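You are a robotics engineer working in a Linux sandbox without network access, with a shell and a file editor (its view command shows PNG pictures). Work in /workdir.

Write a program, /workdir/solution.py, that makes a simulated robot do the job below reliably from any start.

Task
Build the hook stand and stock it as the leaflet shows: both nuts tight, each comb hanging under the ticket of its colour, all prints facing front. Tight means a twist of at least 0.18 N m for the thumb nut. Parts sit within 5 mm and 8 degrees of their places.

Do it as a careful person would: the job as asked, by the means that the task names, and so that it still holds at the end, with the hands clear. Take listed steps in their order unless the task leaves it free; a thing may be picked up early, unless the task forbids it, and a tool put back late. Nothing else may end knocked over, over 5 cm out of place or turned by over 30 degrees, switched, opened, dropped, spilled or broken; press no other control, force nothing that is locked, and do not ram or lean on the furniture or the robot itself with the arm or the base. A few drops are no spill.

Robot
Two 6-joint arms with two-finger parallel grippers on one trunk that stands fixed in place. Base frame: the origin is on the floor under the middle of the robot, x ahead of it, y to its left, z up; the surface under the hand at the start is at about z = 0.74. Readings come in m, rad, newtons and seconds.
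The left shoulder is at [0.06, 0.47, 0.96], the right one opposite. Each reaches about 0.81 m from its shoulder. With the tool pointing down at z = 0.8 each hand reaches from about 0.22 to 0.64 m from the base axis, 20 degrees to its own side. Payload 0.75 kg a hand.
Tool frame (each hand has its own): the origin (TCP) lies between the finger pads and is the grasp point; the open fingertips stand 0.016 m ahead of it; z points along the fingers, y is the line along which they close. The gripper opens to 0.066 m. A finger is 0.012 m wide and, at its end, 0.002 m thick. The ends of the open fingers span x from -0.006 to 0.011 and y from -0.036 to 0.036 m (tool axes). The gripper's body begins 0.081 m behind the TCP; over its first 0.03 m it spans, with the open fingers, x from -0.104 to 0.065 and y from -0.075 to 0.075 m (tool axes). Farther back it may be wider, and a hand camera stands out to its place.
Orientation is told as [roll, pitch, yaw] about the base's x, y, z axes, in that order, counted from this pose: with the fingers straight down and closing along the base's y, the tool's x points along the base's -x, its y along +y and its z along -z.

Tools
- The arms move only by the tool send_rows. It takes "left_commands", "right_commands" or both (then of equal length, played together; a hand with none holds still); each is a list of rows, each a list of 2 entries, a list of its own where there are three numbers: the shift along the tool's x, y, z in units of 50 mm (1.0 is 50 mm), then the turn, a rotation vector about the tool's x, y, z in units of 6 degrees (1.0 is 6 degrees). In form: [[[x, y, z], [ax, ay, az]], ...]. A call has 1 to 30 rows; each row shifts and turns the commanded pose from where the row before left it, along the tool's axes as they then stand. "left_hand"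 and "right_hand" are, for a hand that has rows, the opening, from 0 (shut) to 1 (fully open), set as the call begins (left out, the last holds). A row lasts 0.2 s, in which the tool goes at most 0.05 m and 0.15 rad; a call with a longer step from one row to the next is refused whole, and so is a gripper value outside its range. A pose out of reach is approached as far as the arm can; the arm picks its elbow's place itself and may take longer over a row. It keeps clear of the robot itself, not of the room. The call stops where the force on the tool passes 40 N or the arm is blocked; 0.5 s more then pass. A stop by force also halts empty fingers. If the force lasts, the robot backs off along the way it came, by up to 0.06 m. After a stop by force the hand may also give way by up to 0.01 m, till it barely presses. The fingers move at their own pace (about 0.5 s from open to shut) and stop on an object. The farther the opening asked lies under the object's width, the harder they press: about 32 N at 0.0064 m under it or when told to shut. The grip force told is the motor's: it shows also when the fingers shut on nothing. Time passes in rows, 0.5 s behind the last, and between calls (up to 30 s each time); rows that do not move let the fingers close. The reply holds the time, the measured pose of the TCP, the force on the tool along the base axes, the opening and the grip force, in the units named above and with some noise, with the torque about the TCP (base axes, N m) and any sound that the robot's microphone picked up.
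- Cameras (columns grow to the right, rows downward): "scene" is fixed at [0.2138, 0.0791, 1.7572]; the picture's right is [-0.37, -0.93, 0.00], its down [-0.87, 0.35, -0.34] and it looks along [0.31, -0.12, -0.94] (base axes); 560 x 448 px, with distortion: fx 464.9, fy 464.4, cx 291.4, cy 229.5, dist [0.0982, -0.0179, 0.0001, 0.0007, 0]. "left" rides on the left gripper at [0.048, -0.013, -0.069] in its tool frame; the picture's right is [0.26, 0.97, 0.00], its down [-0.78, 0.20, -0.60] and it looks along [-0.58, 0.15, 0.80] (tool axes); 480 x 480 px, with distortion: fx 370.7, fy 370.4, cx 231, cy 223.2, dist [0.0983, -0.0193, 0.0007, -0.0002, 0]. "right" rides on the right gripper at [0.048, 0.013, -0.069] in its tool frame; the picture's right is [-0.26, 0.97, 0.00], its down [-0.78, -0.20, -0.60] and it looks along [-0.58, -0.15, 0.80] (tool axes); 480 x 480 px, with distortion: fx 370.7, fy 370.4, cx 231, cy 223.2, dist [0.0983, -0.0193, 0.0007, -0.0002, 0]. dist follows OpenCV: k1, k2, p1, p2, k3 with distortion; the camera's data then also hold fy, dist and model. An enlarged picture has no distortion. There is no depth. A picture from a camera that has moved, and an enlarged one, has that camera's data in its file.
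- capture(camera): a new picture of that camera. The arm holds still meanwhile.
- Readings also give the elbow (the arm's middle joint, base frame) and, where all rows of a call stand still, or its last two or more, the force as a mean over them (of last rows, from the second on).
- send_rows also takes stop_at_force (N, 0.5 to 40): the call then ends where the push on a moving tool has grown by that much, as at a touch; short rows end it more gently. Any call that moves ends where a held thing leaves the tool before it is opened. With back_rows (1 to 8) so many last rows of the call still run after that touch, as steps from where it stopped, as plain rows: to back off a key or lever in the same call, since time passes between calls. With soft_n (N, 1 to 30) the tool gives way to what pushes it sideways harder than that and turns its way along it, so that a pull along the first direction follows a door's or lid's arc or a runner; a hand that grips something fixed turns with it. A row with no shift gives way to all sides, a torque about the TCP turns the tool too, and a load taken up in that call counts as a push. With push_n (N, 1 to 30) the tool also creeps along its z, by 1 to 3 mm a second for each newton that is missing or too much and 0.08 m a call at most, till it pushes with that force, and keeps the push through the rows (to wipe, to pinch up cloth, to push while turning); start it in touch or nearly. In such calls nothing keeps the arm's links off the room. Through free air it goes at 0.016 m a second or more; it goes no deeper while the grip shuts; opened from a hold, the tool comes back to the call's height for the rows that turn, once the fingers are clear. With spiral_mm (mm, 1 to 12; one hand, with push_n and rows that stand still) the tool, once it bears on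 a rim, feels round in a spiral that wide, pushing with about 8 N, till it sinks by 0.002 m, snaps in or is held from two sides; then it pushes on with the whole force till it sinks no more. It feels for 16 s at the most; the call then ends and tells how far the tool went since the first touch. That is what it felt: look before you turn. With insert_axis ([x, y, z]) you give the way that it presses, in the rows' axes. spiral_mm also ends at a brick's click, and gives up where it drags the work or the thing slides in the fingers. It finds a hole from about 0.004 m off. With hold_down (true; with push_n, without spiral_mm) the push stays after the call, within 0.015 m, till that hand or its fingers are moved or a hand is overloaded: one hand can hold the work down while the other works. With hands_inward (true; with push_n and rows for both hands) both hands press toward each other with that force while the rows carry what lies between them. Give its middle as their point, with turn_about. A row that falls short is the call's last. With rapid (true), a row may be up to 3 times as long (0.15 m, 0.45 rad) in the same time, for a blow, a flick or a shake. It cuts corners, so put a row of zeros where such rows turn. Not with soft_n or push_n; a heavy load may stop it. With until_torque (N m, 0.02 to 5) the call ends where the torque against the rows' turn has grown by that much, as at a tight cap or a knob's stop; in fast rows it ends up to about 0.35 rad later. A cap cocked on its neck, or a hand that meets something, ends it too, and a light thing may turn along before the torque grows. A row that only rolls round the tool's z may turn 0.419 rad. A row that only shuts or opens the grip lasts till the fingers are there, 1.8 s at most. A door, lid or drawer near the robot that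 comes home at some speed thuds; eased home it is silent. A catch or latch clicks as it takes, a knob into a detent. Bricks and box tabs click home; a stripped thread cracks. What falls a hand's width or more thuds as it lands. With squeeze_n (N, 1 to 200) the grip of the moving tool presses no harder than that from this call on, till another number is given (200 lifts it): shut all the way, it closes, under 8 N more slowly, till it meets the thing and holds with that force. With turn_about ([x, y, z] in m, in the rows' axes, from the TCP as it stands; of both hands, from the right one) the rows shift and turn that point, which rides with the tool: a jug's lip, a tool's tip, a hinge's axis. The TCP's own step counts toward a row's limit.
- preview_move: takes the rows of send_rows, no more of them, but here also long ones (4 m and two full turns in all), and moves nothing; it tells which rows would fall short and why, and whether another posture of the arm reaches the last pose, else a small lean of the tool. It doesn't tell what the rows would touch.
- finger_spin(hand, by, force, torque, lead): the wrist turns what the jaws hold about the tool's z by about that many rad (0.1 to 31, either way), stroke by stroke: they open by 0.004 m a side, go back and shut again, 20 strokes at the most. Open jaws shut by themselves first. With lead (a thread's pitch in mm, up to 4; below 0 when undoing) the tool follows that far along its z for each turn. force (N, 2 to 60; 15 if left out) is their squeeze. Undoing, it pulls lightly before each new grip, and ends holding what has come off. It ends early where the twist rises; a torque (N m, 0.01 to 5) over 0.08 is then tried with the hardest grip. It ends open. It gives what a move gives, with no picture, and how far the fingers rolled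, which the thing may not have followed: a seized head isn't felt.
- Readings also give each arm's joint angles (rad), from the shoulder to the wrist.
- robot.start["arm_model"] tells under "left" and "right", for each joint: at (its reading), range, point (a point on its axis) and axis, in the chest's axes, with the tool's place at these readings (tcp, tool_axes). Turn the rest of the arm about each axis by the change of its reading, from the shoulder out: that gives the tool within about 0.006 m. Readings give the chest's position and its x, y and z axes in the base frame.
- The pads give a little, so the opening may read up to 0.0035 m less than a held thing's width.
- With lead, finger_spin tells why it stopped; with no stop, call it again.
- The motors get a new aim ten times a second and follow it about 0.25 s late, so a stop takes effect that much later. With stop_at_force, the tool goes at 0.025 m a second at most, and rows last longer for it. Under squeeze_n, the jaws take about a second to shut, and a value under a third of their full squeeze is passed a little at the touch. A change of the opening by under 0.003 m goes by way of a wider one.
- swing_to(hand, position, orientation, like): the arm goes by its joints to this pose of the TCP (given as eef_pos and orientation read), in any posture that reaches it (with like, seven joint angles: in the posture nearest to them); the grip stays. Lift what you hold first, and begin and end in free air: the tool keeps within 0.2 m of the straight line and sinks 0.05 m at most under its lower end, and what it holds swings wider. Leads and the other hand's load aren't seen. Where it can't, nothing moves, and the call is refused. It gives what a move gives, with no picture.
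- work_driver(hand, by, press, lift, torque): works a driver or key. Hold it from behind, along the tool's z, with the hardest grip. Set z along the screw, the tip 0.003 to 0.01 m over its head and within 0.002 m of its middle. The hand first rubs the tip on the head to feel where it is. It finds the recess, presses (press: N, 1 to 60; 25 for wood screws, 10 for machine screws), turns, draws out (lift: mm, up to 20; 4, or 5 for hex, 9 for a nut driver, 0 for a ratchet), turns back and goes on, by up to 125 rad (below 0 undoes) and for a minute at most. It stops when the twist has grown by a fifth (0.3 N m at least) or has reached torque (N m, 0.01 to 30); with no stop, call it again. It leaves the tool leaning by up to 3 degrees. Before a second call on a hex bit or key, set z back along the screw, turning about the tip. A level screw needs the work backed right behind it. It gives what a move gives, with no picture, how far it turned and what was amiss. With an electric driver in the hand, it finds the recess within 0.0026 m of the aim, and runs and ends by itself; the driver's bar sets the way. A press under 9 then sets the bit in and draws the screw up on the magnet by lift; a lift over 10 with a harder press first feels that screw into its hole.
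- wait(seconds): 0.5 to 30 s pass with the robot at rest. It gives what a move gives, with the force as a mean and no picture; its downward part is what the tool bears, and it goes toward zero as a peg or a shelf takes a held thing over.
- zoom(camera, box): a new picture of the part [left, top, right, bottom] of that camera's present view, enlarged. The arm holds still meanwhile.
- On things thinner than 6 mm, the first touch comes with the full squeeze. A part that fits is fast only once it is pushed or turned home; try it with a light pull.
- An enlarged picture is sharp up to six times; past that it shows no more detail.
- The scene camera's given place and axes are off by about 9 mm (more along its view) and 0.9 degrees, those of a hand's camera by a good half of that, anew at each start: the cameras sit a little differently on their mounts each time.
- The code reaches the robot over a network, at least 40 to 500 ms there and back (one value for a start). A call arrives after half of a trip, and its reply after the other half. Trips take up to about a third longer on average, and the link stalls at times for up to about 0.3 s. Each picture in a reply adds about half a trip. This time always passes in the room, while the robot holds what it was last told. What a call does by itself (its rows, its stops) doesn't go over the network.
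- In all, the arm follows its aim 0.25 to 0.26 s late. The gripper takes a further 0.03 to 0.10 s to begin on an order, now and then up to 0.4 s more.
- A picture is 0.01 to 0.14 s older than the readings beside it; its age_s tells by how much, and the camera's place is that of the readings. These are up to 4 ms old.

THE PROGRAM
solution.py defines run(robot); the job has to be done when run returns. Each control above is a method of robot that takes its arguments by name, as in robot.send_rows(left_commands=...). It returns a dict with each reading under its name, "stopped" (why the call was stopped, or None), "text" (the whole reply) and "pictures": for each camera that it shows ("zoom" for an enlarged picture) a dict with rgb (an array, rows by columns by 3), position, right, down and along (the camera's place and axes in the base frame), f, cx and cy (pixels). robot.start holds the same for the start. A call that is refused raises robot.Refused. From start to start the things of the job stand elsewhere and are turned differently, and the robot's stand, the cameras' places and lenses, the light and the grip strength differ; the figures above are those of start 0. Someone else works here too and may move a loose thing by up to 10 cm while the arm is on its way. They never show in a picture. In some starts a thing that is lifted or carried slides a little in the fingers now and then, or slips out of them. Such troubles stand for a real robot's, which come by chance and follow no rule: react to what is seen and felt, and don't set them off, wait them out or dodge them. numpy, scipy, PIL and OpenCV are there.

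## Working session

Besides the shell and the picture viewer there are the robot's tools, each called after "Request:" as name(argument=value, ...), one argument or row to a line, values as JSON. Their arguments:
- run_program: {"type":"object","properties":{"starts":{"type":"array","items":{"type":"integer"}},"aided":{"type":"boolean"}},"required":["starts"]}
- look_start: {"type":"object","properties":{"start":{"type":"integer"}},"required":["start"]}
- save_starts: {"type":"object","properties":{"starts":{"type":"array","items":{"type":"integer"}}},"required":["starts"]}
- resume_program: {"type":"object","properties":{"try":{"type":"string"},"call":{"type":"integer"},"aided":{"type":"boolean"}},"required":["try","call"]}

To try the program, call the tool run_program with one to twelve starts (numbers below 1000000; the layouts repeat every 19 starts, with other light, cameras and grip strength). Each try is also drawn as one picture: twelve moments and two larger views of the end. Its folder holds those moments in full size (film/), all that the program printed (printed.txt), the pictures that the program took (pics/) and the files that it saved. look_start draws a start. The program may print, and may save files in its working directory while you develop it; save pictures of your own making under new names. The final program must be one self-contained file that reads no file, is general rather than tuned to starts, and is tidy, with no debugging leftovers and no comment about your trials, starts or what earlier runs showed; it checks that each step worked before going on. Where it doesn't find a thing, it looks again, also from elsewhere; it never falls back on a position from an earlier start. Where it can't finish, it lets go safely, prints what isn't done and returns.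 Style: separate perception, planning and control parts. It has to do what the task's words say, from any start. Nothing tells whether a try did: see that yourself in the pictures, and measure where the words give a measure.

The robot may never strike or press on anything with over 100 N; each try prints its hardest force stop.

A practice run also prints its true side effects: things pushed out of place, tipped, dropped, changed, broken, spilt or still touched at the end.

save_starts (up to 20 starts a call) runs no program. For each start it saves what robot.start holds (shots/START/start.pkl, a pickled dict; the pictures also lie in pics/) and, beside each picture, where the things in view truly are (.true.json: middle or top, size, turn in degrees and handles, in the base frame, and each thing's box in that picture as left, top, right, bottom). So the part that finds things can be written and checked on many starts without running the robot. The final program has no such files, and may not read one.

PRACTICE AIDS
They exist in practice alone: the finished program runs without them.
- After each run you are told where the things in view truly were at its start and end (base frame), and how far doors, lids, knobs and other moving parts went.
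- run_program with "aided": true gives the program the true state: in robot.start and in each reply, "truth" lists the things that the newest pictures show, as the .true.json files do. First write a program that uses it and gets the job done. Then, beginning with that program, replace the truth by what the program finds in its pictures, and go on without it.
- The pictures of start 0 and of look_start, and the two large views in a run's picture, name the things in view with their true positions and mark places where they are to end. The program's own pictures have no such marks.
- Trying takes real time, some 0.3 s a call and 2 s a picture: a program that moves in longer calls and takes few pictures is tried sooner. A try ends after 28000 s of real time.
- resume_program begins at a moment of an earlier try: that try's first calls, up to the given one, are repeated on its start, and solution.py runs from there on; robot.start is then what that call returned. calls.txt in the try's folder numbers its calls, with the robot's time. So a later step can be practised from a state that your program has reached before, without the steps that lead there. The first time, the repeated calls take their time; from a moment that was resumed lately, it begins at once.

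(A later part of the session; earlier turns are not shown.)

```bash
cd /workdir; wc -l src/*.py dev/hooks.py dev/dry.py; cat batch.sh build.sh; cat src/f_arm.py
```

```text
   266 src/a_geometry.py
   380 src/b_parts.py
   464 src/c_vision.py
   261 src/d_eyes.py
   518 src/e_plan.py
   289 src/f_arm.py
   327 src/g_skills.py
   207 src/h_job.py
   222 dev/hooks.py
    59 dev/dry.py
  2993 total
#!/bin/bash
# batch.sh MINUTES [STATE] [UNTIL] [ROW] [MOST]
cd /workdir
echo "def patch(job): DEV.update(most=${5:-6}, row=${4:-3}, stop=$(( $(date +%s) + $1 * 60 )))" > /tmp/p1.py
./mk.sh ${2:--} ${3:-none} /tmp/p1.py
#!/bin/bash
cd /workdir
if [ -z "$1" ]; then cat src/*.py > solution.py; else cat src/*.py dev/hooks.py "$@" > solution.py; fi
python3 -c "import ast;ast.parse(open('solution.py').read())"


# ======================================================================================
# Control: the arms
# ======================================================================================

class Links:
    """Kinematics of an arm with waist, shoulder, elbow and a wrist whose three axes meet."""

    def __init__(self, model, chest):
        self.used = [i for i, (low, high) in enumerate(model["range"]) if high > low]
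        points, axes, angles = (np.array(model[key])[self.used] for key in ("point", "axis", "at"))
        self.signs = np.where([True, False, False, True, False, True], np.sign(axes[0, 2]), 1.0)
        self.limits = np.array(model["range"])[self.used]
        self.shoulder = points[1] + chest
        upper = points[2] - points[1]
        self.upper, self.fore = np.linalg.norm(upper), np.linalg.norm(points[4] - points[2])
        self.hand = np.linalg.norm(model["tcp"] - points[4])
        self.crook = np.arctan2(upper @ about_z(angles[0] * self.signs[0])[:, 0], upper[2]) - angles[1]

    def chain(self, joints):
        """Poses of the upper arm, the forearm and the tool."""
        waist = about_z(joints[0])
        upper, fore = waist @ about_y(joints[1] + self.crook), waist @ about_y(joints[1] + joints[2])
        tool = fore @ about_z(joints[3]) @ about_y(joints[4]) @ about_z(joints[5])
        elbow = self.shoulder + upper[:, 2] * self.upper
        tcp = elbow + fore[:, 2] * self.fore + tool[:, 2] * self.hand
        return pose(self.shoulder, upper), pose(elbow, fore), pose(tcp, tool)

    def tool(self, joints):
        return self.chain(joints)[2]

    def jacobian(self, joints):
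        upper, fore, tool = self.chain(joints)
        axes = np.array([UP, upper[:3, 1], fore[:3, 1], fore[:3, 2], fore[:3, :3] @ about_z(joints[3])[:, 1], tool[:3, 2]])
        levers = [tool[:3, 3] - self.shoulder] * 2 + [tool[:3, 3] - fore[:3, 3]] + [tool[:3, 2] * self.hand] * 3
        return np.hstack([cross(axes, np.array(levers)), axes]).T

    def joints_for(self, T):
        """The postures with the elbow up and the wrist bent down; the arm is straight if a pose is too far."""
        x, y, z = np.moveaxis(T[..., :3, 3] - T[..., :3, 2] * self.hand - self.shoulder, -1, 0)
        cosine = (x * x + y * y + z * z - self.upper ** 2 - self.fore ** 2) / (2 * self.upper * self.fore)
        waist, bend = np.arctan2(y, x), np.arccos(np.clip(cosine, -1, 1))
        lean = (np.arctan2(np.hypot(x, y), z)
                - np.arctan2(self.fore * np.sin(bend), self.upper + self.fore * np.cos(bend)))
        cw, sw, cp, sp = (f(angle)[..., None] for angle in (waist, lean + bend) for f in (np.cos, np.sin))
        outward, sideways = cw * T[..., 0, :3] + sw * T[..., 1, :3], cw * T[..., 1, :3] - sw * T[..., 0, :3]
        across, along = cp * outward - sp * T[..., 2, :3], sp * outward + cp * T[..., 2, :3]
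        return np.stack([waist, lean - self.crook, bend + self.crook, np.arctan2(sideways[..., 2], across[..., 2]),
                         np.arccos(np.clip(along[..., 2], -1, 1)), np.arctan2(along[..., 1], -along[..., 0])], -1)

    def strain(self, joints):
        """0 for an easy posture, 1 where the arm is as stretched or a joint as far turned as may be used."""
        margins = np.minimum(joints - self.limits[:, 0], self.limits[:, 1] - joints).min(-1)
        return np.max([(1.0 - joints[..., 2] + self.crook) / 0.6, (0.6 - joints[..., 4]) / 0.35,
                       (0.4 - margins) / 0.3, (np.abs(joints[..., 3]) - 1.3) / 0.8, 0 * margins], 0)


class Calibration:
    """Where the tool truly is for a reading: joint offsets, sag and the arm's place, learnt from pictures."""
    NOISE = doubt(0.8, 0.15).sizes

    def __init__(self, links):
        self.links = links
        self.values = np.zeros(19)
        root = doubt((12, 12, 3), (0.3, 0.3, 0.7)).sizes
        self.covariance = np.diag(np.concatenate([[0.025] * 6, [0.02] * 4, root, [0.4 * DEG] * 3]) ** 2)
        self.last, self.rest = np.full(6, 9.0), np.zeros(6)

    def loads(self, joints):
        """What the offsets and the weight of the outer arm add to each joint, for each of their values."""
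        drop = self.links.jacobian(joints)[2]
        return np.hstack([np.eye(6), np.diag(-drop / [1, 0.5, 0.3, 0.2, 0.2, 1])[:, 1:5]])

    def offsets(self, joints):
        nearness = np.exp(-np.sum((joints - self.last) ** 2) / 0.3)
        return self.loads(joints) @ self.values[:10] + self.rest * nearness

    def mounts(self):
        shoulder = pose(self.links.shoulder)
        return twisted(shoulder, self.values[10:16]) @ inv(shoulder), pose(rotation=rot(self.values[16:]))

    def chain(self, joints):
        (root, tip), (upper, fore, tool) = self.mounts(), self.links.chain(joints + self.offsets(joints))
        return root @ upper, root @ fore, root @ tool @ tip

    def tool(self, joints):
        return self.chain(joints)[2]

    def true_joints(self, T):
        root, tip = self.mounts()
        return self.links.joints_for(inv(root) @ T @ inv(tip))

    def joints_for(self, T):
        """What the joints read when the tool is truly at this pose."""
        joints = true = self.true_joints(T)
        for _ in range(2):
            joints = true - self.offsets(joints)
        return joints

    def effects(self, joints):
        T, root = self.tool(joints), np.eye(6)
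        root[:3, 3:] = cross(np.eye(3), T[:3, 3] - self.links.shoulder).T
        return np.hstack([self.links.jacobian(joints) @ self.loads(joints), root, np.eye(6)[:, 3:] @ T[:3, :3]])

    def uncertainty(self, joints):
        """The doubt of the tool's place at a posture."""
        effects = np.kron(np.eye(2), self.tool(joints)[:3, :3].T) @ self.effects(joints)
        return Doubt(np.sqrt(np.diag(effects @ self.covariance @ effects.T) + 2 * self.NOISE ** 2), np.eye(4))

    def learn(self, joints, seen, trusted):
        """Takes in the tool's place as seen; only a well seen place in a new posture teaches the whole model."""
        self.rest = np.zeros(6)
        if trusted and np.abs(joints - self.last).max() > 0.08:
            effects = self.effects(joints)
            gain = self.covariance @ effects.T @ np.linalg.inv(
                effects @ self.covariance @ effects.T + np.diag(self.NOISE ** 2))
            self.values += gain @ twist_between(self.tool(joints), seen)
            self.covariance -= gain @ effects @ self.covariance
        self.last = joints.copy()
        self.rest = wrap(self.true_joints(seen) - joints - self.offsets(joints))


class Arm:
    """One arm with its gripper and camera. Its frames tell where they truly are.

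    The joints stop short of their command by their friction. So the command carries a lead in the direction in
    which each joint last turned, and the lag that was left after the last move. While its fingers are at a part,
    opening is how far they may open there; dock is the place that a held part is going into or out of.
    """
    SLACK = np.array([2.0, 15, 4, 2, 2, 2]) * 1e-3
    FULL_WIDTH = 0.066
    STILL = [[0.0, 0.0, 0.0], [0.0, 0.0, 0.0]]
    misses = []

    def __init__(self, robot, side):
        self.robot, self.side, self.sign = robot, side, 1 if side == "left" else -1
        self.links = Links(robot.start["arm_model"][side], np.array(robot.start["chest position"]))
        self.calibration = Calibration(self.links)
        self.hand = Frame(f"{side} hand", np.eye(4), None, SHAPES[f"{side} hand"])
        self.fingers = [Frame(name, np.eye(4), self.hand, SHAPES[name]) for name in ("first finger", "second finger")]
        self.limbs = [Frame(name, np.eye(4), None, SHAPES[name]) for name in ("upper arm", "forearm")]
        self.joints = self.width = self.reply = self.held = self.dock = self.opening = None
        self.read(robot.start)
        self.command, self.lead, self.lag = self.joints.copy(), np.zeros(6), np.zeros(6)
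        self.told_mount = inv(self.links.tool(self.joints)) @ camera_pose(robot.start["pictures"][side])
        self.camera = Frame(f"{side} camera", self.told_mount, self.hand)

    @property
    def body(self):
        return self.limbs + [self.hand] + self.fingers

    def strain(self, T):
        return self.links.strain(self.calibration.true_joints(T))

    def read(self, reply):
        """Takes the joint angles from a reply, made finer by the tool's pose that it tells."""
        roll, pitch, yaw = reply[f"{self.side}_orientation"]
        told = pose(reply[f"{self.side}_eef_pos"], about_z(yaw) @ about_y(pitch) @ rot([roll, 0, 0]) @ about_y(np.pi))
        self.width, self.reply = reply[f"{self.side}_width"], reply
        self.match(np.array(reply[f"{self.side}_joint angles"])[self.links.used] * self.links.signs, told, 8.0)

    def read_picture(self, picture):
        """Joints creep while they wait; a picture tells where they have got to."""
        self.match(self.joints, camera_pose(picture) @ inv(self.told_mount), 2.0)

    def match(self, joints, told, weight):
        weights = np.repeat([weight, 1.0], 3)
        jacobian = self.links.jacobian(joints) * weights[:, None]
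        error = twist_between(self.links.tool(joints), told) * weights
        self.joints = joints + np.linalg.solve(jacobian.T @ jacobian + 0.003 * weight * np.eye(6), jacobian.T @ error)
        self.place_frames()

    def place_frames(self):
        self.limbs[0].local, self.limbs[1].local, self.hand.local = self.calibration.chain(self.joints)
        for finger, sign in zip(self.fingers, (1, -1)):
            finger.local = pose((0, sign * self.width / 2, 0))

    def rows_to(self, aim, pace=1.0):
        """Rows that take the motors' command straight to these joint angles."""
        poses = [self.links.tool(joints) for joints in np.linspace(self.command, aim, 9)]
        shift, turn = np.max([gap_between(a, b) for a, b in zip(poses, poses[1:])], 0) * 8
        count = int(max(shift / 0.044, turn / 0.135) / pace) + 1
        poses = [self.links.tool(joints) for joints in np.linspace(self.command, aim, count + 1)]
        self.command = np.array(aim)
        steps = [inv(a) @ b for a, b in zip(poses, poses[1:])]
        return [[(step[:3, 3] / 0.05).tolist(), (rotvec(step[:3, :3]) / (6 * DEG)).tolist()] for step in steps]

    def send(self, rows, width=None, **options):
        if width is not None:
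            options[f"{self.side}_hand"] = float(np.clip(width / self.FULL_WIDTH, 0, 1))
        for first in range(0, len(rows), 30):
            self.read(self.robot.send_rows(**{f"{self.side}_commands": rows[first:first + 30]}, **options))
            if self.reply["stopped"]:
                self.forget_command()
                raise Trouble(f"the {self.side} arm was stopped: {self.reply['stopped']}")
        self.lag = self.command - self.joints - self.lead

    def forget_command(self):
        self.command, self.lead, self.lag = self.joints.copy(), np.zeros(6), np.zeros(6)

    def set_width(self, width, **options):
        lag = self.lag
        self.send([self.STILL], width, **options)
        self.lag = lag

    def shut(self, squeeze=200):
        self.set_width(0.0, squeeze_n=squeeze)

    def roll(self, goal, step=0.41, **options):
        """Turns the last joint alone to this angle; tells whether a rise in the torque ended that early."""
        angle = goal - self.command[5]
        count = int(abs(angle) / step) + 1
        rows = [[[0.0, 0.0, 0.0], [0.0, 0.0, angle / count / (6 * DEG)]]] * count
        self.command[5] = goal
        try:
            self.send(rows, **options)
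        except Trouble:
            if "torque" not in self.reply["stopped"]:
                raise
        return bool(self.reply["stopped"])

    def lead_for(self, change):
        """Joints that turn back must first take up the slack of their friction; gives what that adds."""
        before, self.lead = self.lead, np.where(np.abs(change) > 5e-4, np.sign(change) * self.SLACK, self.lead)
        return self.lead - before

    def rows_along(self, path, pace):
        rows, last, lag = [], self.joints, self.lag
        for joints in path:
            if np.abs(self.lead_for(joints - last)).max() > 0.01 and np.abs(joints - last).max() > 0.01:
                rows += self.rows_to(last + lag + self.lead)
            lag = lag * np.exp(-np.sum((joints - last) ** 2))
            rows += self.rows_to(joints + lag + self.lead, pace)
            last = joints
        return rows

    def follow(self, path, pace=1.0, width=None):
        """Goes through these postures."""
        rows = self.rows_along(path, pace)
        self.send(rows + [self.STILL] * (len(rows) > 4), width)

    def line(self, *poses):
        """Postures along straight lines from the hand's place through these poses."""
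        path, last = [], self.hand.world
        for T in poses:
            twist = twist_between(last, T)
            count = int(max(np.linalg.norm(twist[:3]) / 0.02, np.linalg.norm(twist[3:]) / 0.1)) + 1
            path += [self.calibration.joints_for(twisted(last, twist * k / count)) for k in range(1, count + 1)]
            last = T
        path = np.array(path)
        if self.links.strain(path).max() > 1.5 or np.abs(np.diff([self.joints, *path], axis=0)).max() > 0.8:
            raise Trouble(f"the {self.side} arm cannot go straight there")
        return path

    def step_to(self, T, point=PINCH, lean=0.5 * DEG):
        """A short move that puts a point of the hand right and leaves a slight lean as it is."""
        now = self.hand.world
        turn = twist_between(now, T)[3:]
        rotation = rot(turn * (np.linalg.norm(turn) > lean)) @ now[:3, :3]
        lag = self.lag
        self.follow(self.line(pose(apply(T, point) - rotation @ point, rotation)), 0.5)
        miss = np.linalg.norm(apply(self.hand.world, point) - apply(T, point))
        self.misses = self.misses + [lag] if miss > 5 * MM else []
        if len(self.misses) > 1 or miss > 12 * MM:
            self.ease(self.misses[0])
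            raise Trouble(f"something is in the way of the {self.side} hand")

    def ease(self, lag):
        """Takes back the push that has built up since the command had this lag."""
        self.send(self.rows_to(self.joints + self.lead + lag))
        self.misses = []


def steer(aims):
    """Sends each arm's command toward its pose in one call; what the arms fall short by is left as a pull."""
    rows = {}
    for arm, T in aims.items():
        joints = arm.calibration.joints_for(T)
        arm.lead_for(joints - (arm.command - arm.lead - arm.lag))
        rows[arm] = arm.rows_to(joints + arm.lead + arm.lag, 0.15)
    count = max(map(len, rows.values()))
    reply = arm.robot.send_rows(**{f"{arm.side}_commands": own + [arm.STILL] * (count - len(own))
                                   for arm, own in rows.items()})
    for arm in aims:
        arm.read(reply)
        if reply["stopped"]:
            arm.forget_command()
    return not reply["stopped"]
```

```bash
cd /workdir; cat src/g_skills.py
```

```text
# ======================================================================================
# Control: taking parts and putting them in
# ======================================================================================

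class Hands:
    """Carries out the planner's moves, looking before and after each touch."""
    STROKE, TWIST = 2.7, 0.28

    def __init__(self, world, arms, eyes, planner):
        self.world, self.arms, self.eyes, self.planner = world, arms, eyes, planner

    def go(self, arm, goal, width=None, first=True):
        """Takes an arm to a posture. The other arm makes way if it has to; a tight way is the last resort."""
        planner, widest, other = self.planner, max(arm.width, width or 0), self.planner.other(arm)
        idle = first and not other.held and not other.opening and not self.parked(other)
        crowded = idle and planner.posture(arm, goal, widest).clearance(Blocks.of(other.body), 30 * MM) < 25 * MM
        path = None if crowded else planner.path(arm, goal, widest, 20 * MM)
        if path is None and idle:
            self.go(other, planner.parking(other), first=False)
            path = planner.path(arm, goal, widest, 20 * MM)
        path = path or planner.path(arm, goal, widest, 8 * MM) or planner.path(arm, goal, widest, 0.0)
        if path is None:
            raise Trouble(f"there is no free way for the {arm.side} arm")
        for joints in path:
            arm.follow([joints], 0.7 if arm.held else 1.0, width)

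    def travel(self, arm, T, width=None):
        self.go(arm, arm.calibration.joints_for(T), width)

    def parked(self, arm):
        return np.abs(arm.joints - self.planner.parking(arm)).max() < 0.1

    def park(self, *arms):
        for arm in arms or self.arms:
            if not self.parked(arm):
                self.go(arm, self.planner.parking(arm))

    def approach(self, arm, part, grasp, opening):
        """Brings the open fingers round a part."""
        planned = part.world
        self.travel(arm, planned @ grasp @ back(STANDOFF), max(LOOK_WIDTH, opening))
        for distances in ((STANDOFF, 24 * MM, 14 * MM), (8 * MM, 3 * MM, 0.0)):
            views = [self.eyes.capture(arm)]
            if not part.place.depth:
                views += self.eyes.zooms(None, [apply(part.world @ grasp, PINCH)], 0.2)
            if not self.eyes.sight(views, part):
                if distances[0] == STANDOFF:
                    raise Missing(part)
                continue
            shift, turn = gap_between(planned @ grasp, part.world @ grasp)
            if shift > 10 * MM or turn > 12 * DEG:
                raise Moved(f"the {part.name} lies otherwise than thought")
            arm.opening = opening
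            for distance in distances:
                if distance == STANDOFF:
                    arm.follow(arm.line(part.world @ grasp @ back(STANDOFF - 8 * MM)), 0.5, opening)
                else:
                    arm.step_to(part.world @ grasp @ back(distance))
        for _ in range(2):
            if np.linalg.norm(apply(arm.hand.world, PINCH) - apply(part.world @ grasp, PINCH)) > 1.8 * MM:
                arm.step_to(part.world @ grasp)

    def grip(self, move):
        arm, part = move.arm, move.part
        self.approach(arm, part, move.grasp, move.openings[0])
        arm.shut()
        if not self.has_hold(move) or arm.width > move.width + 3.5 * MM:
            raise Trouble(f"the fingers did not close on the {part.name} as they should")

    @staticmethod
    def has_hold(move):
        return move.arm.width > max(move.width - 5 * MM, 0.6 * MM)

    def slide(self, moves, way):
        """Draws the base through these poses; the hands aim ahead of it by as much as it takes to move it."""
        base = self.world.base
        for move in moves:
            self.grip(move)
        holds = {move.arm: inv(base.world) @ move.arm.hand.world for move in moves}
        ahead, limit = np.zeros(6), doubt((35, 35, 0), (0, 0, 10)).sizes
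        for T in [*way[1:], *[way[-1]] * 4]:
            free = steer({arm: twisted(T, ahead) @ hold for arm, hold in holds.items()})
            self.world.lay(base, self.held_base(holds))
            error = twist_between(base.world, T)
            if not free or np.linalg.norm(error[:3]) > 35 * MM or self.near(base.world, way[-1], 0.4):
                break
            ahead = np.clip(ahead + 0.6 * error, -limit, limit)
        steer({arm: arm.hand.world for arm in holds})
        for move in moves:
            self.withdraw(move.arm)

    @staticmethod
    def near(T, goal, scale=1.0):
        shift, turn = gap_between(T, goal)
        return shift < 12 * MM * scale and turn < 3 * DEG * scale

    @staticmethod
    def held_base(holds):
        """The level pose of the base that agrees best with the hands that hold it."""
        own = np.array([hold[:3, 3] + side * Y for hold in holds.values() for side in (-0.01, 0.01)])
        seen = np.array([apply(arm.hand.world @ inv(hold), points)
                         for (arm, hold), points in zip(holds.items(), own.reshape(-1, 2, 3))]).reshape(-1, 3)
        own, seen = (points[:, :2] @ [1, 1j] for points in (own, seen))
        turn = np.angle(np.vdot(own - own.mean(), seen - seen.mean()))
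        origin = seen.mean() - own.mean() * np.exp(1j * turn)
        return pose((origin.real, origin.imag, TABLE_HEIGHT), about_z(turn))

    def pick(self, move):
        arm, part = move.arm, move.part
        self.grip(move)
        arm.dock = part.place.turned(part.local)
        self.take_hold(arm, part, move.grasp)
        self.undock(arm)

    def undock(self, arm):
        """Draws a held part out along the way of its place; off a wire it goes in short steps."""
        part, place, hand = arm.held, arm.dock, arm.hand.world
        now = max(place.progress(part), 0)
        if place.play > 1:
            self.glide(arm, part, place, [*np.arange(now + 3.4 * MM, place.depth + 8 * MM, 8 * MM), place.length])
        else:
            lifts = [shifted(hand, place.offset(s) - place.offset(now)) for s in place.marks[place.marks > now]]
            arm.follow(arm.line(*lifts), 0.25)
        arm.dock = arm.opening = None

    @staticmethod
    def take_hold(arm, part, grasp):
        """Notes that a part is held: the pads have centred it and turned it square to themselves."""
        part.attach(arm.hand)
        part.place, part.seated, arm.held = None, False, part
        error = twist_between(pose(PINCH), part.local @ grasp @ pose(PINCH)) * [1, 0, 1, 0, 1, 0]
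        part.local = twisted(pose(PINCH), error) @ inv(grasp @ pose(PINCH))

    @staticmethod
    def withdraw(arm):
        opening, arm.opening = arm.opening, None
        arm.set_width(opening)
        arm.follow(arm.line(arm.hand.world @ back(STANDOFF)), 0.35)

    def watch(self, arm, part, place, wide):
        """Measures a held part against a place with all three cameras."""
        eyes, watcher = self.eyes, self.planner.other(arm)
        tips = (apply(part.world, part.tips) + apply(place.pose(place.depth), part.tips)) / 2
        views = eyes.zooms(None, tips, eyes.FIELD) + eyes.zooms(watcher, tips, eyes.FIELD)
        views += [eyes.capture(watcher)] if wide else []
        views += [eyes.capture(arm)]
        if not eyes.sight(views, part, [place.parent] * (place.parent is not self.world.table)):
            raise Missing(part)

    @staticmethod
    def offsets(part, place):
        """How far each tip of a held part lies beside the way."""
        return apply(part.world, part.tips) - apply(place.pose(place.progress(part)), part.tips)

    def glide(self, arm, part, place, distances):
        """Steps along the way; a small error is only partly taken out, lest the sticky joints hunt."""
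        point = apply(part.local, part.tips.mean(0))
        lean = min(0.5 * DEG, 0.5 * MM / (np.ptp(part.tips, axis=0).max() / 2 + 1e-6))
        for distance in distances:
            error = self.offsets(part, place).mean(0)
            aim = shifted(place.pose(distance), 0.3 * error * (np.linalg.norm(error) < 1.5 * MM))
            arm.step_to(aim @ inv(part.local), point, lean)

    def line_up(self, arm, part, place):
        """Brings a held part to just before the mouth of a place."""
        for attempt in range(4):
            steps = place.depth + np.array([30, 20, 13, 8.5, 5.5, 3.5]) * MM
            self.glide(arm, part, place, steps[steps < place.progress(part) - MM])
            if not attempt:
                self.watch(arm, part, place, False)
            for left in (3, 2, 1, 0):
                error, distance = np.linalg.norm(self.offsets(part, place), axis=1).max(), place.progress(part)
                if error < (0.8 + 0.25 * attempt) * MM * place.play:
                    return
                if left and distance > place.depth + 0.8 * MM:
                    self.glide(arm, part, place, [max(distance - MM, place.depth + 0.3 * MM)])
            self.glide(arm, part, place, [place.depth + 14 * MM])
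        raise Trouble(f"the {part.name} could not be lined up")

    def push_home(self, arm, part, place):
        """Goes on along the way till the part is home or stuck, and eases off; gives the distance that is left."""
        stalls, lag = 0, arm.lag
        for _ in range(30):
            before = place.progress(part)
            inside = place.depth - before
            step = 3 * MM if inside < 5 * MM or stalls else np.clip(before - MM, 3 * MM, 9 * MM)
            if place.play > 1:
                self.glide(arm, part, place, [max(before - step, 1.8 * MM)])
            elif inside < 1.5 * MM:
                self.glide(arm, part, place, [before - step])
            else:
                arm.step_to(shifted(arm.hand.world, place.offset(before - step) - place.offset(before)))
            after = place.progress(part)
            if place.play > 1 and after < 4 * MM and np.linalg.norm(self.offsets(part, place)) < 1.5 * MM:
                return 0.0
            stalls = stalls + 1 if before - after < 0.35 * step else 0
            lag = lag if stalls else arm.lag
            if stalls >= (1 if after < 1.5 * MM else 3) or after < -1.5 * MM:
                break
        if stalls:
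            arm.ease(lag)
        return place.progress(part)

    def insert(self, arm, part, place):
        watcher, tried = self.planner.other(arm), None
        enough = place.depth - 2 * MM if part.kind == "nut" else 3 * MM * max(place.play - 0.5, 1)
        for attempt in range(4):
            if attempt % 2 == 0:
                lookout = self.planner.lookout(watcher, part, place, tried)
                if lookout is not None:
                    self.travel(watcher, lookout, watcher.FULL_WIDTH)
                tried = watcher.hand.world
            self.watch(arm, part, place, True)
            self.line_up(arm, part, place)
            if self.push_home(arm, part, place) < enough:
                return
            self.watch(arm, part, place, False)
            if place.progress(part) < enough:
                return
            self.glide(arm, part, place, np.arange(place.progress(part), place.depth + 14 * MM, 7 * MM)[1:])
        raise Trouble(f"the {part.name} does not go in")

    def set_down(self, arm, part, place):
        views = [self.eyes.capture(arm)] + self.eyes.zooms(None, [part.world[:3, 3]], 3 * part.shape.radius)
        if not self.eyes.sight(views, part):
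            raise Missing(part)
        self.glide(arm, part, place, [12 * MM, 6 * MM])
        self.push_home(arm, part, place)

    def start_thread(self, arm, nut, place):
        self.park(self.planner.other(arm))
        arm.roll(self.STROKE, 0.25, until_torque=0.15)
        self.world.put(nut, place, place.pose(place.progress(nut)))
        arm.held = arm.dock = None

    def regrip(self, move, angle, squeeze):
        """Opens the fingers round a nut, turns the wrist back to an angle and shuts them on the stud's axis."""
        arm, nut = move.arm, move.part
        arm.set_width(arm.opening)
        arm.roll(angle)
        aim = nut.world @ at(yaw=wrap(yaw_of(arm.hand.world @ inv(move.grasp)) - yaw_of(nut.world)) / DEG) @ move.grasp
        for _ in range(2):
            if np.linalg.norm((aim - arm.hand.world)[:3, 3] * [1, 1, 0.6]) > 1.8 * MM:
                arm.step_to(aim, PINCH * UP, 1.5 * DEG)
        arm.shut(squeeze)
        if arm.width < move.width - 6 * MM:
            raise Missing(nut)

    def tighten(self, move):
        """Spins a nut down with light, long strokes of the wrist, and pulls it tight with a slow one."""
        arm, nut = move.arm, move.part
        for _ in range(14):
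            self.regrip(move, -self.STROKE, 12)
            seated = arm.roll(self.STROKE, 0.3, until_torque=0.1)
            drop = PITCH * MM * (arm.joints[5] + self.STROKE) / (2 * np.pi)
            nut.world = nut.place.pose(max(nut.place.progress(nut) - drop, MM))
            if seated:
                self.regrip(move, np.clip(arm.joints[5], -2.0, 1.2), 200)
                if arm.roll(arm.command[5] + 1.1, 0.04, until_torque=self.TWIST):
                    nut.tight = True
                    return
        raise Trouble("the nut does not get tight")

    def release(self, arm):
        """Lets a held part go in the place where it is docked."""
        part, place = arm.held, arm.dock
        if place.depth:
            self.world.put(part, place.rest or place)
        else:
            self.world.lay(part, shifted(place.pose(), self.offsets(part, place).mean(0)))
        arm.held = arm.dock = None

    def check(self, arm, part):
        """Draws back from a part that was let go and looks at how it sits."""
        self.withdraw(arm)
        eyes, points = self.eyes, apply(part.world, np.vstack([part.shape.middle, part.tips]))
        views = eyes.zooms(None, points, eyes.FIELD) + [eyes.capture(arm)]
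        views += eyes.zooms(self.planner.other(arm), points, eyes.FIELD) if part.place.depth else []
        if not eyes.sight(views, part):
            raise Missing(part)
        part.seated = part.place.holds(part)

    def deliver(self, move):
        arm, part, place = move.arm, move.part, move.place
        self.travel(arm, place.pose(place.length) @ inv(part.local))
        arm.dock, arm.opening = place, move.openings[1]
        if not place.depth:
            self.set_down(arm, part, place)
        else:
            self.insert(arm, part, place)
        if part.kind == "nut" and place.depth:
            self.start_thread(arm, part, place)
            self.tighten(move)
        else:
            self.release(arm)
        self.check(arm, part)

    def carry(self, move):
        """Takes a part to a place. A nut that is on its stud already is eased by a stroke and screwed down again."""
        arm, part = move.arm, move.part
        if part.kind == "nut" and part.place.depth:
            self.approach(arm, part, move.grasp, move.openings[0])
            self.regrip(move, self.STROKE, 200)
            arm.roll(-self.STROKE, 0.15)
            self.tighten(move)
            self.check(arm, part)
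        else:
            self.pick(move)
            self.deliver(move)

    def disengage(self, move):
        """After a mishap, gets the hands clear of the places; a part that is caught in one is left there."""
        for arm in self.arms:
            part = arm.held
            if part and not self.has_hold(move):
                self.world.lose(part)
                arm.held = arm.dock = None
                arm.opening = None if arm.opening is None else arm.width
            elif part and arm.dock and arm.dock.progress(part) < max(arm.dock.depth - 3 * MM, 3 * MM):
                self.release(arm)
                self.check(arm, part)
            elif part and arm.dock:
                self.undock(arm)
            if not arm.held and arm.opening:
                self.withdraw(arm)
```

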